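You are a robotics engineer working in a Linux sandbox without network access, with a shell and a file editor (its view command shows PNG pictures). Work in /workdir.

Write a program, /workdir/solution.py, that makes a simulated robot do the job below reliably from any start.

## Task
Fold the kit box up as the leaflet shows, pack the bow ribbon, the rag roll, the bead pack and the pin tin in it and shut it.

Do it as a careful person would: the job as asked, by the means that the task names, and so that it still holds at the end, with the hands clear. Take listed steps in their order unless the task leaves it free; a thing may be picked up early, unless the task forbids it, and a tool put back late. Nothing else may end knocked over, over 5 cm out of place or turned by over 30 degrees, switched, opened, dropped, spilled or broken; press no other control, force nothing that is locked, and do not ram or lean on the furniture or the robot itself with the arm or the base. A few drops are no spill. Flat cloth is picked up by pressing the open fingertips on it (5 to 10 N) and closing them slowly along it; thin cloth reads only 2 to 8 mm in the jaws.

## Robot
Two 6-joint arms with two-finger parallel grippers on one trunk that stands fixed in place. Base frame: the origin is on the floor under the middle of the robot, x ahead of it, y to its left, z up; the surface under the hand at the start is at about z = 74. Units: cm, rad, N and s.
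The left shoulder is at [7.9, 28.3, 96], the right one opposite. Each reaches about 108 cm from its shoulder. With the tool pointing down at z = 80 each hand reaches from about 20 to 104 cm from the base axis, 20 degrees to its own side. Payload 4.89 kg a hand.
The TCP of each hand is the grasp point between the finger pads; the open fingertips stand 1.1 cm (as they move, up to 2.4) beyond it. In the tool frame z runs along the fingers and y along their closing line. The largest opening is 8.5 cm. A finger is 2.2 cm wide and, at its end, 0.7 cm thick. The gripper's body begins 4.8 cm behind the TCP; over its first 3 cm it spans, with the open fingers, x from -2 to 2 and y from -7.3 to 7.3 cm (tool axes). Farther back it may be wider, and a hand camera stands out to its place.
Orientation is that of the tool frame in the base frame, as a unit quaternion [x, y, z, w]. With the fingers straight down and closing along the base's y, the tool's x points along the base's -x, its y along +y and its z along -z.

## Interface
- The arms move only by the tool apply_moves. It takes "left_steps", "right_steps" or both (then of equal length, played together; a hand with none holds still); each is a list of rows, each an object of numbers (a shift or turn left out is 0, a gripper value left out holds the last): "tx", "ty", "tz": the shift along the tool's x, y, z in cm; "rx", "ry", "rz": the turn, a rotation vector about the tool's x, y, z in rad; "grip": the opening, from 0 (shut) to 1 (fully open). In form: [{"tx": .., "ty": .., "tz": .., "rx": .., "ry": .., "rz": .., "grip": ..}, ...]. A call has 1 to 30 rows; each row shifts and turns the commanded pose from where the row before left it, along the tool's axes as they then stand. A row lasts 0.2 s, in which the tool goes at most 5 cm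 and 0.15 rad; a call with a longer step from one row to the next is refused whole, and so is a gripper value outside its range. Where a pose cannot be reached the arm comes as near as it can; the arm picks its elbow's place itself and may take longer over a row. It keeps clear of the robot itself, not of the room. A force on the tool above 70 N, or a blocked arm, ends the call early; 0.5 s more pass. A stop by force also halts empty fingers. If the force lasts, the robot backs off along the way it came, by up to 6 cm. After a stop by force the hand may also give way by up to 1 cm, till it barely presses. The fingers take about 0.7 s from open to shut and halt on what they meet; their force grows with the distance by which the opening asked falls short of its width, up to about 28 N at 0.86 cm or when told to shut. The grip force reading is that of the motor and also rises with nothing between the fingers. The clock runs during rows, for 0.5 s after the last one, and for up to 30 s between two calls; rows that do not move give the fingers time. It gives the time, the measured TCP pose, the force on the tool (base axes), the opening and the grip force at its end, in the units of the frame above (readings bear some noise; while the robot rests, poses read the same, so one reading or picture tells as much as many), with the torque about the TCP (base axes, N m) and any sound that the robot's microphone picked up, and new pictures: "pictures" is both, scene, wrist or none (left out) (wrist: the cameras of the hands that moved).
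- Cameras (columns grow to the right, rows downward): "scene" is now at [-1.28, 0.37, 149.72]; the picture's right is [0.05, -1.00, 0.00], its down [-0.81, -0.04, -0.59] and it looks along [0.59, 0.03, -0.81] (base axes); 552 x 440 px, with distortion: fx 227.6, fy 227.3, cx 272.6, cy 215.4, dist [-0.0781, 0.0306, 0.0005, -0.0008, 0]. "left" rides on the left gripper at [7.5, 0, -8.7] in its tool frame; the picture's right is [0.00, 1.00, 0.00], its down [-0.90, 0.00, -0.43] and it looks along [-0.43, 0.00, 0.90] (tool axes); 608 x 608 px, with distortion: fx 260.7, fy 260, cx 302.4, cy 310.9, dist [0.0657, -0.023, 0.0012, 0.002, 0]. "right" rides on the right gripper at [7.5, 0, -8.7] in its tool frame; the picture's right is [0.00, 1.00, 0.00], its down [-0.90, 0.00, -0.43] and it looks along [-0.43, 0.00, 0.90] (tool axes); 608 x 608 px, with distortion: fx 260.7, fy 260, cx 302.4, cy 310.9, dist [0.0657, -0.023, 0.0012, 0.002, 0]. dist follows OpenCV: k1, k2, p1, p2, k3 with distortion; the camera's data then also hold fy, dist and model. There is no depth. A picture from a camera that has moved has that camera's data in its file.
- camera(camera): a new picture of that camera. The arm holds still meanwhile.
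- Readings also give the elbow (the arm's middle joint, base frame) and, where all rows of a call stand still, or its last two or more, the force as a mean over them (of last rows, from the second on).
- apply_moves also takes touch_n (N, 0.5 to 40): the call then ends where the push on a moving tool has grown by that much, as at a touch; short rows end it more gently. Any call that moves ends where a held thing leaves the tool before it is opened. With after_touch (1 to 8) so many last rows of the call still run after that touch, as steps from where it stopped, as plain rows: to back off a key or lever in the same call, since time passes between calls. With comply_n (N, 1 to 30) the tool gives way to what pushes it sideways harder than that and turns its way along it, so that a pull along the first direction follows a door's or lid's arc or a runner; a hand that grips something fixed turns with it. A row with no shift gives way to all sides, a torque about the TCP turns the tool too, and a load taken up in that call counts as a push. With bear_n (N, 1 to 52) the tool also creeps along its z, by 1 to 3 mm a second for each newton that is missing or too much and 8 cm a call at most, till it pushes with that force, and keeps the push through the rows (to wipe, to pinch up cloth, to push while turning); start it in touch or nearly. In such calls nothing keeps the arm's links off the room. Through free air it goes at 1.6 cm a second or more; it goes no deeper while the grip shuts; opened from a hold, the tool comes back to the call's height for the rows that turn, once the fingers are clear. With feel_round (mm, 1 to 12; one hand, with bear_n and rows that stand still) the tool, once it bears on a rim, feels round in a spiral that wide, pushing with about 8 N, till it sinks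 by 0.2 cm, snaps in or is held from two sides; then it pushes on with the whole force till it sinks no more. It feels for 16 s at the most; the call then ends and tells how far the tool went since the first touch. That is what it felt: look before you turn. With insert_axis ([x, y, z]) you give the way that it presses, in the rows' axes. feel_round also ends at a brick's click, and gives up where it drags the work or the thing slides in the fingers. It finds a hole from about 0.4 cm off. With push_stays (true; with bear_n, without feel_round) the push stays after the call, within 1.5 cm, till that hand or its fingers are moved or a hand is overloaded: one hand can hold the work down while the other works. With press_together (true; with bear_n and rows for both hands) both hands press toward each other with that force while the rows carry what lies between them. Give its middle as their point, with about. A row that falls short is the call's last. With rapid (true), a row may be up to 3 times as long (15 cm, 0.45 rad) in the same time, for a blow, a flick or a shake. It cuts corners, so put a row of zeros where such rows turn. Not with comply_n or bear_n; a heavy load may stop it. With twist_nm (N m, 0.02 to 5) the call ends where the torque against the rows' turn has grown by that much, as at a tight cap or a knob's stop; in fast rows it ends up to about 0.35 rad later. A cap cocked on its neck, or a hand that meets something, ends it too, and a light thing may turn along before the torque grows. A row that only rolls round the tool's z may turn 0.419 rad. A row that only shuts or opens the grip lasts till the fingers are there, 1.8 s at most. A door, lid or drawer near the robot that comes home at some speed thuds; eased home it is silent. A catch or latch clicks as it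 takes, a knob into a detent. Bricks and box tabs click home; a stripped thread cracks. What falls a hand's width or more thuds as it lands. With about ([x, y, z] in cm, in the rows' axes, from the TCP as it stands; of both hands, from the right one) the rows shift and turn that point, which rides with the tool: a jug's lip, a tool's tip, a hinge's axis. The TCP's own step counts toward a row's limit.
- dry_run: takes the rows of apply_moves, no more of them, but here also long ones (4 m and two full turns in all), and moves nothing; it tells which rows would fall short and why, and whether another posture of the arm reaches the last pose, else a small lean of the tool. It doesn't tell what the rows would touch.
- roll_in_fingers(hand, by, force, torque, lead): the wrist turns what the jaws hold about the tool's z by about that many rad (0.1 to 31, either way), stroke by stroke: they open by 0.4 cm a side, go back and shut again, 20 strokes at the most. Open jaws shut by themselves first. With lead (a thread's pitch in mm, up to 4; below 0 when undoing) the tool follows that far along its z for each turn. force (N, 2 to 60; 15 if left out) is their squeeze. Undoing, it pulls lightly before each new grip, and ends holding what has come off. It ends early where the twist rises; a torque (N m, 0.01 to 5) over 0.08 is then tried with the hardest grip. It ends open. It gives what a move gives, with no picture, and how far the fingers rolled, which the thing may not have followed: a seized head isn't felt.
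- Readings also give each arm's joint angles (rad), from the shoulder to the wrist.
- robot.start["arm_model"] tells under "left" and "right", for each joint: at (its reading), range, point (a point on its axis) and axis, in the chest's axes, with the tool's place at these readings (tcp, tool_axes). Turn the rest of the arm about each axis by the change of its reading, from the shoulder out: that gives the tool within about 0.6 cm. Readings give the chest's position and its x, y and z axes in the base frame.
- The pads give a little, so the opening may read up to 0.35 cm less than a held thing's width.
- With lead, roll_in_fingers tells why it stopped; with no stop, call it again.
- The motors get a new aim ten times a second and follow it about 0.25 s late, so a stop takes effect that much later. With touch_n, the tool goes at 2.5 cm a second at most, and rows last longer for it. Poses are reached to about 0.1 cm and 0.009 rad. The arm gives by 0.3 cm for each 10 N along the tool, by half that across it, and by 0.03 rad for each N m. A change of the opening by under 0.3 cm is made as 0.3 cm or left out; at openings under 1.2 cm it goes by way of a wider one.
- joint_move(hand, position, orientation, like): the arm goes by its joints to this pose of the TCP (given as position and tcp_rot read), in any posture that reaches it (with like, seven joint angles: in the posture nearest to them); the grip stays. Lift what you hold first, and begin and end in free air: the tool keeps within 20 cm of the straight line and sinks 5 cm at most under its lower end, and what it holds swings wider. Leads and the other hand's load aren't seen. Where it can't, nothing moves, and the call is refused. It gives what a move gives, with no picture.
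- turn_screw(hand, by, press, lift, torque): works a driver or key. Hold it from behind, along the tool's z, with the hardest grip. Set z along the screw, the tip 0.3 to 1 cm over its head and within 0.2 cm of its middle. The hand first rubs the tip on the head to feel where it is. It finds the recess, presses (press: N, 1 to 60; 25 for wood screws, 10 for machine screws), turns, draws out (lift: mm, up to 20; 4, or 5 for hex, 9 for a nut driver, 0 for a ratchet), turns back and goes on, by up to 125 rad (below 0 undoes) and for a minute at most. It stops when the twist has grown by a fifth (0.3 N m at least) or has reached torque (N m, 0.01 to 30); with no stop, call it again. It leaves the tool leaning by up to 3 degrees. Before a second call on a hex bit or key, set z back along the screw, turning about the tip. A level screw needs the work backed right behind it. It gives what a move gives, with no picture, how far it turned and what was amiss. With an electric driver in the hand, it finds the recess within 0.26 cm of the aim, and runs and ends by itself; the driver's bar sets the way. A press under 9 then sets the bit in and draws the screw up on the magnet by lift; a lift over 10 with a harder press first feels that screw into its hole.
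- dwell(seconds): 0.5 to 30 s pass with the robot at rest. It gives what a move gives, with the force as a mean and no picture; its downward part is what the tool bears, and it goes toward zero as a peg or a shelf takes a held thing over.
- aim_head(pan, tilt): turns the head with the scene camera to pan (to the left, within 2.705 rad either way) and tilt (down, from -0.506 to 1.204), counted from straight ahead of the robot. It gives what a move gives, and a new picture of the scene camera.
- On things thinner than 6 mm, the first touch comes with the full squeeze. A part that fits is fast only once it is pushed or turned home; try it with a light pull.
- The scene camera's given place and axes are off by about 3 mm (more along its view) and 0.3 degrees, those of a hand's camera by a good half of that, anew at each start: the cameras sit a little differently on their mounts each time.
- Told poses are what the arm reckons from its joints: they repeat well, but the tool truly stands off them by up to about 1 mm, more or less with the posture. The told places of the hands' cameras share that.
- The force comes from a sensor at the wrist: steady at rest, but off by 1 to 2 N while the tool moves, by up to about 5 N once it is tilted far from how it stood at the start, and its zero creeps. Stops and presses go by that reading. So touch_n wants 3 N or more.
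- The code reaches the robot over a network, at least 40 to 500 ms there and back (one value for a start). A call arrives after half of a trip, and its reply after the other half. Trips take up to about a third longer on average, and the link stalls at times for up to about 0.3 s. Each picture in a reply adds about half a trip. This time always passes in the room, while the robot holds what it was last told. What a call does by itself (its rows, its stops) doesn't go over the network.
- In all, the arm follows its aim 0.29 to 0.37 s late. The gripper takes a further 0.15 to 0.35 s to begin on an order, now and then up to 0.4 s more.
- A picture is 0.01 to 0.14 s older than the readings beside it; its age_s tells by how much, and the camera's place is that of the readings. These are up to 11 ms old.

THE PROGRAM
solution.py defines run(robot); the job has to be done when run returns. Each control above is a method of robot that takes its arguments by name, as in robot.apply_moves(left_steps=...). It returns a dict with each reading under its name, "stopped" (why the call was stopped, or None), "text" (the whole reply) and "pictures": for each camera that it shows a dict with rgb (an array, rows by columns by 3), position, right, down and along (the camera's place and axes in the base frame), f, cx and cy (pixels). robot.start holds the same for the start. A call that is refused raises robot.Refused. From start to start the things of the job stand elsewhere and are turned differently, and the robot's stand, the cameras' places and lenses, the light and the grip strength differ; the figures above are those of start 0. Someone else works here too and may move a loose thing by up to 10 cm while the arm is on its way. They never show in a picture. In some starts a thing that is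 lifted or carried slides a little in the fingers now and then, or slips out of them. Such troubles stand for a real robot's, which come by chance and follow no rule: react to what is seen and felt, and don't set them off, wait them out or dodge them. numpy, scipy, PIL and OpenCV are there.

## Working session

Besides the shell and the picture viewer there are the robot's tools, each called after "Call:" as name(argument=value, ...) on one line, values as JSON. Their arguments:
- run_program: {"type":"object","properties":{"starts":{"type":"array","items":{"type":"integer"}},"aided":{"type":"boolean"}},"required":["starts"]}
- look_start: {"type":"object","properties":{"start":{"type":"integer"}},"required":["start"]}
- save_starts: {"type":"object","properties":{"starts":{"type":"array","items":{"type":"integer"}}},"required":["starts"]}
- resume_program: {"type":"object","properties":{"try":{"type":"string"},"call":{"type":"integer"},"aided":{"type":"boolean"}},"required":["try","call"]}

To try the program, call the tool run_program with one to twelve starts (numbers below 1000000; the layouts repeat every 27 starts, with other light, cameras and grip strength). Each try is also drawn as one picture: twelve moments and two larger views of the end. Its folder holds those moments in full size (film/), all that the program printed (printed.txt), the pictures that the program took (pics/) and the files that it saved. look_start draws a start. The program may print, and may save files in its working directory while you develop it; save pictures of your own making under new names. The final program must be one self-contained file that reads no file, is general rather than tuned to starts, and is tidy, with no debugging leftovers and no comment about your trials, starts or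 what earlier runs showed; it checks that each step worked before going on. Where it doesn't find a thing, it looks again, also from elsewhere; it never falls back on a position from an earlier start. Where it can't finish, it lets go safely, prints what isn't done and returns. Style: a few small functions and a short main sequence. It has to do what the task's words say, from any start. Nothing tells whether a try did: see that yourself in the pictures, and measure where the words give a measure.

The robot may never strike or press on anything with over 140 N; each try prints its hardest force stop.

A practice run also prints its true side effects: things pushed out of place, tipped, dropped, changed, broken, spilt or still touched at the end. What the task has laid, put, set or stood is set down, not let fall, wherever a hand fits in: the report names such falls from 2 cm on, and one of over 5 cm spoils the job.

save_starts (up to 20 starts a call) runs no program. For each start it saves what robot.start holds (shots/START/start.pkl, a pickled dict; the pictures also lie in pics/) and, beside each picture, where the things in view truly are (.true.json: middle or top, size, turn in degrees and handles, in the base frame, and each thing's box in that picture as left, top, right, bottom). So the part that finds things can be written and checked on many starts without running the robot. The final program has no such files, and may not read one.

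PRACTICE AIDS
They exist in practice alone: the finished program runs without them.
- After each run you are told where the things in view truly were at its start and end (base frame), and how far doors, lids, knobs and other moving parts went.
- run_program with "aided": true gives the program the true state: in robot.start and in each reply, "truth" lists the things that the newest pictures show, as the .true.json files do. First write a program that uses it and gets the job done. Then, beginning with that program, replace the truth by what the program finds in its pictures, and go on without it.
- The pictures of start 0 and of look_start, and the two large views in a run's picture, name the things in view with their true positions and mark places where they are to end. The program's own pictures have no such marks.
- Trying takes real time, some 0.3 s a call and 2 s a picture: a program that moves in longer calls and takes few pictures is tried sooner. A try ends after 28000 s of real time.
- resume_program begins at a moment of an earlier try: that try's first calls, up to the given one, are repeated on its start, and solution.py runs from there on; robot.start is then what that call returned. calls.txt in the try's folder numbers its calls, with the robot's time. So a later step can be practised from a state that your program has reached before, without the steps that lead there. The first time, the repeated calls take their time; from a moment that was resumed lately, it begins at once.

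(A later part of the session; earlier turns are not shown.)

View /workdir/p1.png

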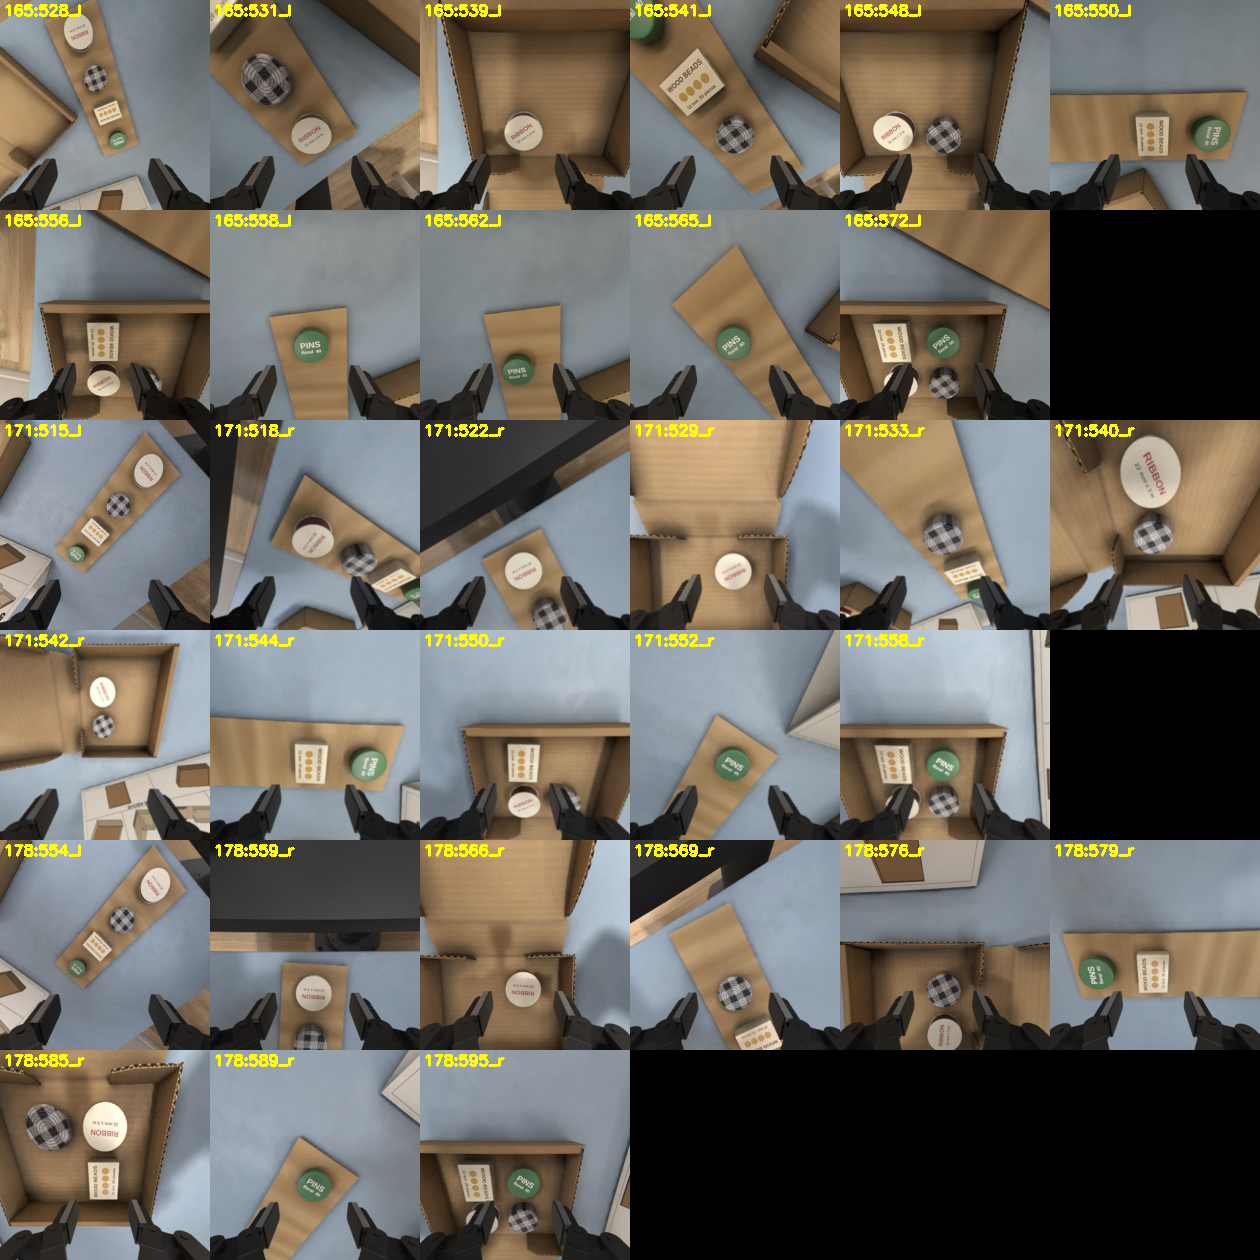

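View /workdir/p2.png

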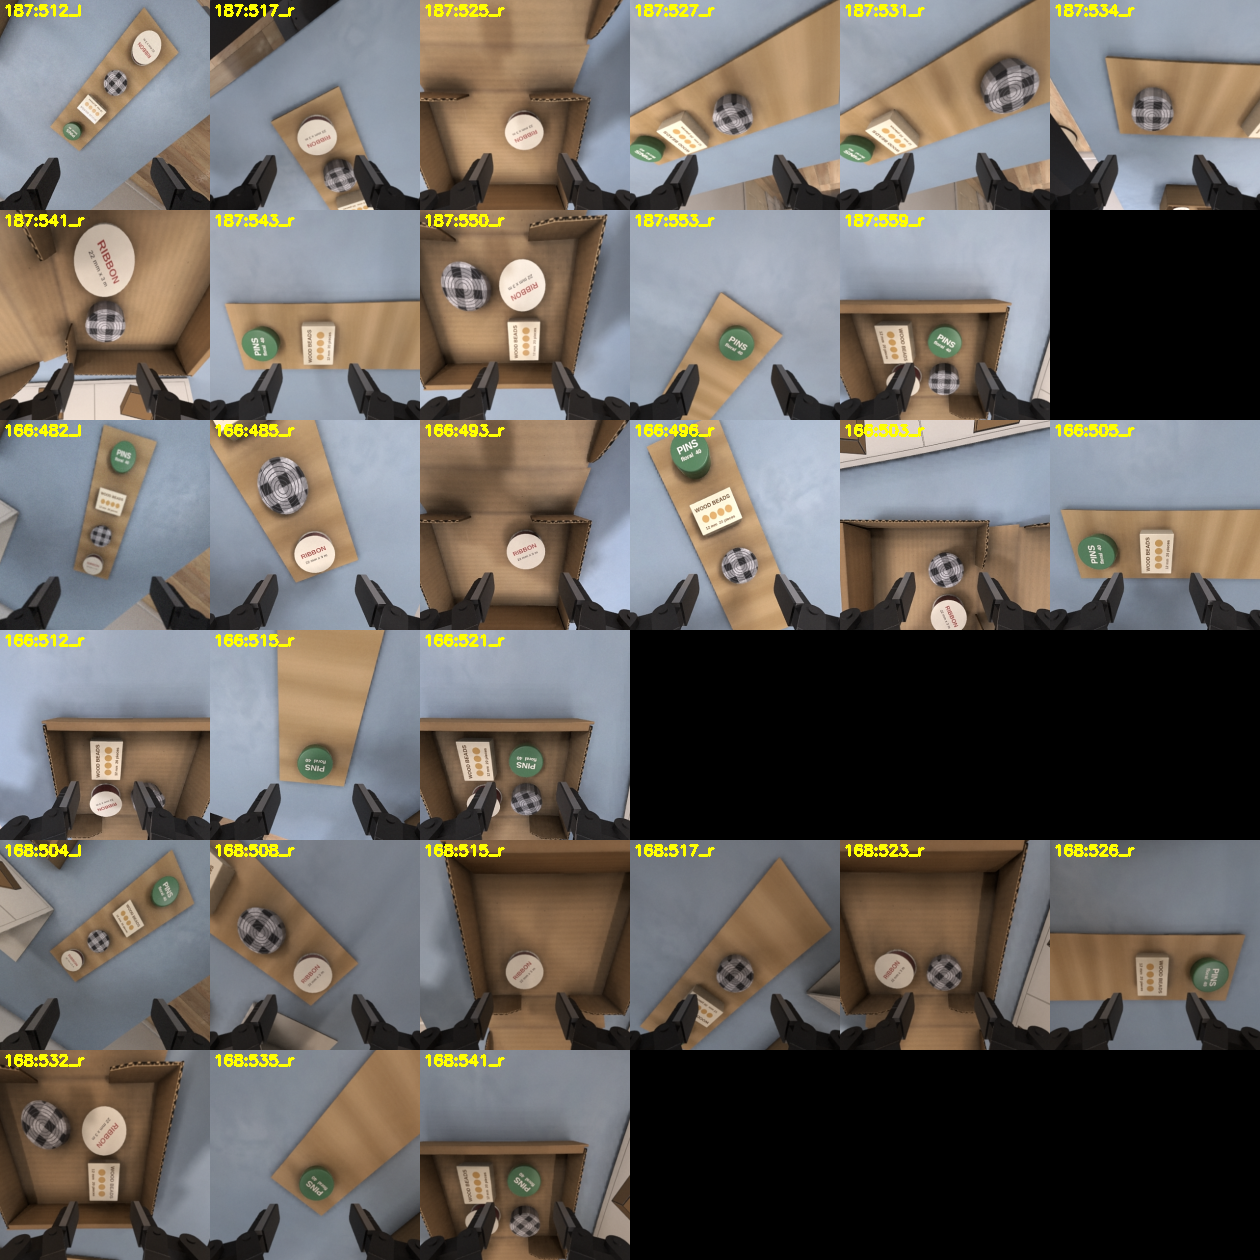

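View /workdir/p3.png

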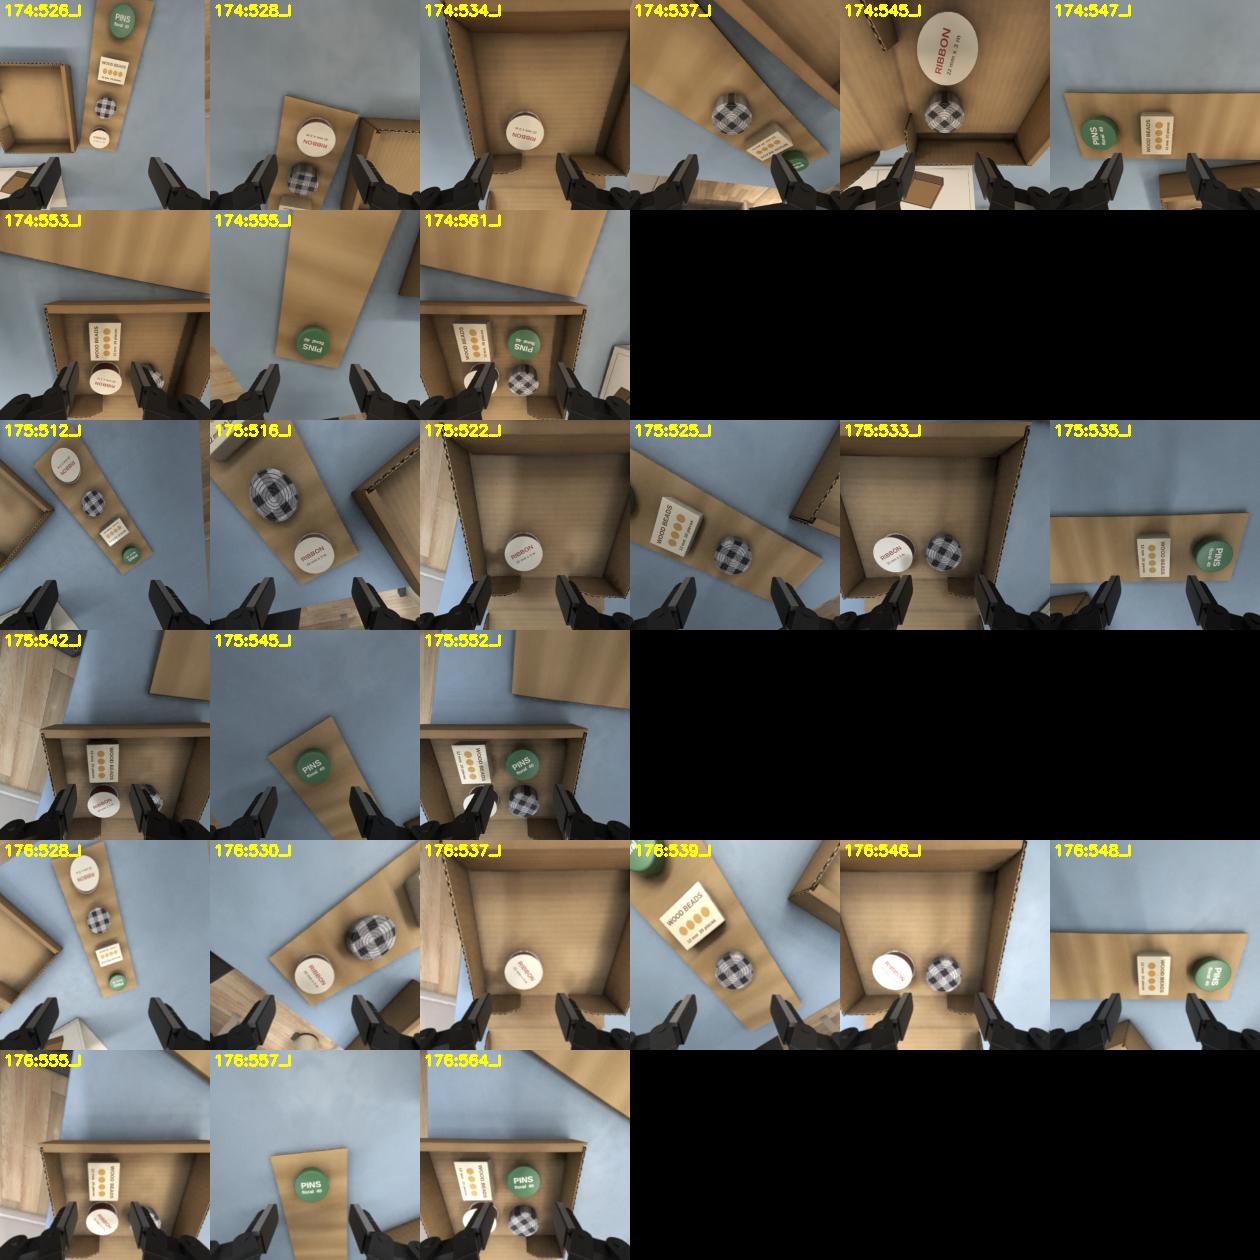

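View /workdir/p4.png

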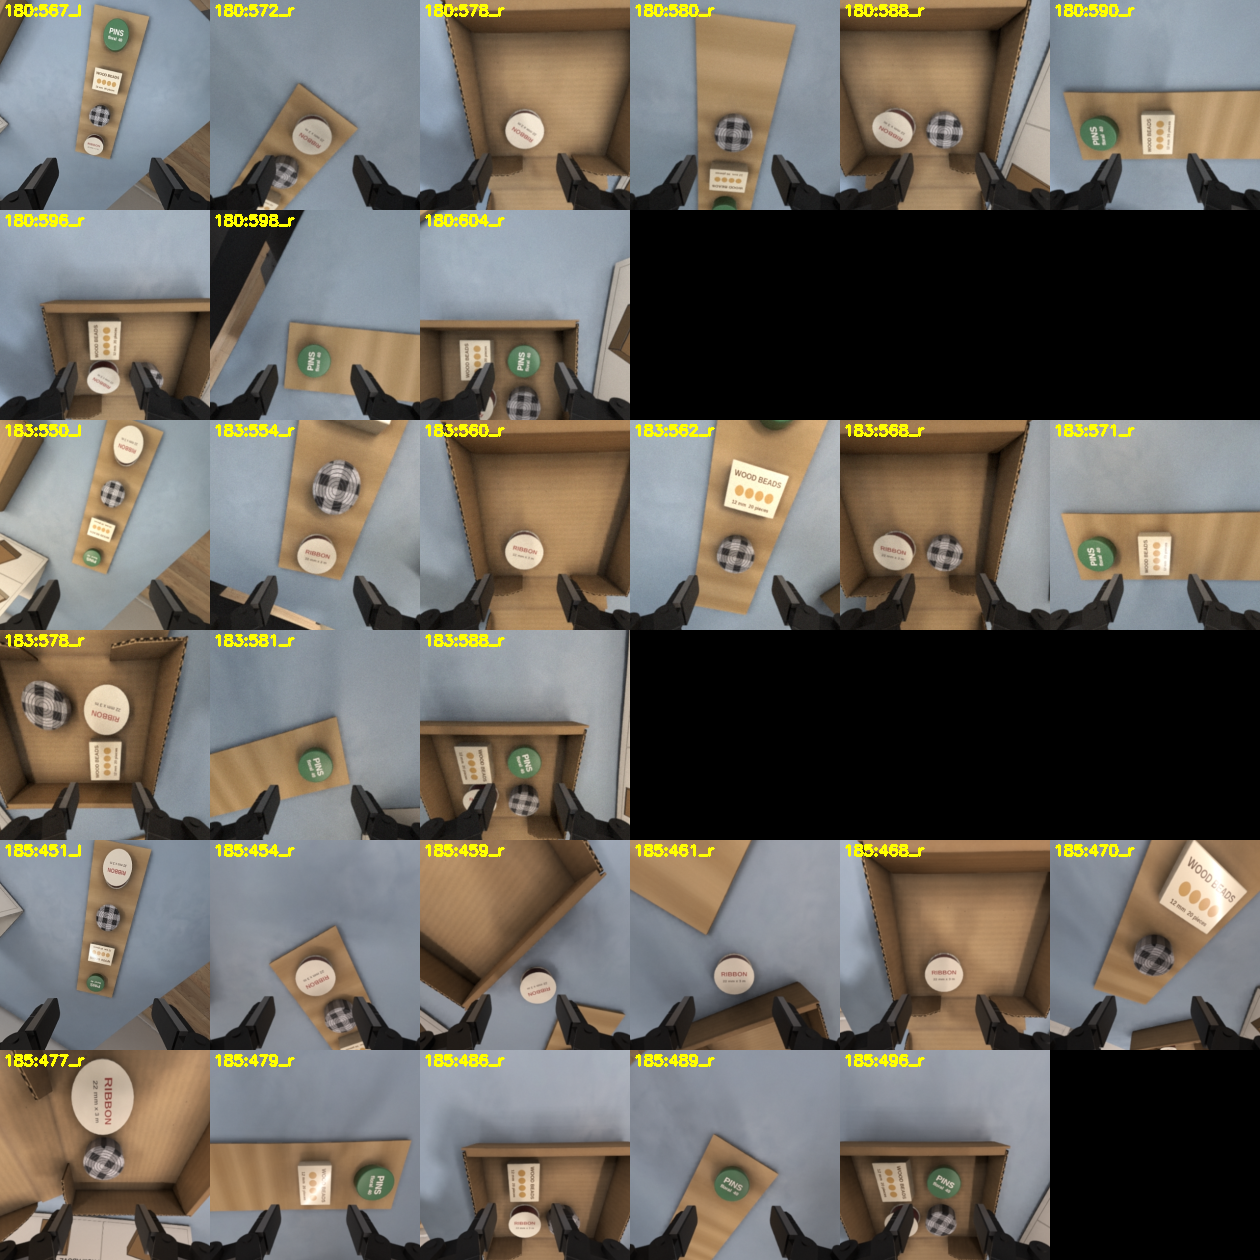

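```bash
cd /workdir && awk '{print $4}' runs/106_start183/calls.txt | sort | uniq -c; grep -v -E "s (apply_moves|camera|aim_head)$" runs/106_start*/calls.txt | head; python3 - <<'E'
import json
for s,ns in (('185',['454_right','459_right','461_right','468_right']),('165',['558_left','562_left','565_left']),('187',['527_right','531_right','534_right'])):
    for n in ns:
        d=json.load(open(f'runs/106_start{s}/pics/{n}.json'))
        print(s,n,{k:v for k,v in d.items() if k in('position','time','age_s')})
E
for d in runs/106_start*; do cmp $d/solution.py solution.py || echo differs $d; done; python3 -m py_compile solution.py && echo compiles; grep -n -i -E "open\(|pickle|truth|imread|imwrite|np\.load|np\.save|debug|trial|start [0-9]|TODO" solution.py; grep -n "print(" solution.py; grep -n "^import\|^from" solution.py; sed -n 1,25p solution.py
```

```text
      1 aim_head
    415 apply_moves
    152 camera
     14 dwell
runs/106_start165/calls.txt:74 276.9 s dwell
runs/106_start165/calls.txt:154 593.4 s dwell
runs/106_start165/calls.txt:169 652.2 s dwell
runs/106_start165/calls.txt:183 703.3 s dwell
runs/106_start165/calls.txt:207 800.3 s dwell
runs/106_start165/calls.txt:224 867.7 s dwell
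runs/106_start165/calls.txt:237 929.8 s dwell
runs/106_start165/calls.txt:313 1175.8 s dwell
runs/106_start165/calls.txt:324 1208.1 s dwell
runs/106_start165/calls.txt:390 1459.4 s dwell
185 454_right {'position': [44.26, -28.45, 93.34], 'age_s': 0.037}
185 459_right {'position': [45.4, -49.69, 93.62], 'age_s': 0.024}
185 461_right {'position': [54.92, -35.25, 92.51], 'age_s': 0.047}
185 468_right {'position': [44.75, -52.36, 93.71], 'age_s': 0.044}
165 558_left {'position': [74.49, 18.48, 93.37], 'age_s': 0.02}
165 562_left {'position': [74.0, 18.8, 93.65], 'age_s': 0.051}
165 565_left {'position': [70.27, 13.58, 93.49], 'age_s': 0.052}
187 527_right {'position': [34.28, -29.95, 90.72], 'age_s': 0.034}
187 531_right {'position': [34.49, -29.55, 90.45], 'age_s': 0.026}
187 534_right {'position': [32.26, -10.91, 90.67], 'age_s': 0.032}
compiles
1723:            print(f'Stopped because {reason}. Not done:', ', '.join(name for name, _, _ in steps[k:]))
6:import contextlib
7:import itertools
8:import re
9:from collections import namedtuple
11:import cv2
12:import numpy as np
13:from scipy import ndimage
14:from scipy.linalg import block_diag
15:from scipy.spatial import ConvexHull, cKDTree
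16:from scipy.spatial.distance import cdist
17:from scipy.spatial.transform import Rotation
"""Fold the kit box, pack the four goods and shut the lid.

Card springs back, so each panel is bent past its place.  After every move the box is measured
again, by fitting a hinged model of it to the edges in the hands' pictures.  Units: cm, degrees, N.
"""
import contextlib
import itertools
import re
from collections import namedtuple

import cv2
import numpy as np
from scipy import ndimage
from scipy.linalg import block_diag
from scipy.spatial import ConvexHull, cKDTree
from scipy.spatial.distance import cdist
from scipy.spatial.transform import Rotation

X, Y, Z = np.eye(3)
TABLE, TABLE_SIZE = 74.0, (80, 125)
NOTHING = np.zeros((1, 3)) - 99
SIDE = {'left': 1, 'right': -1}
OTHER = {'left': 'right', 'right': 'left'}
```

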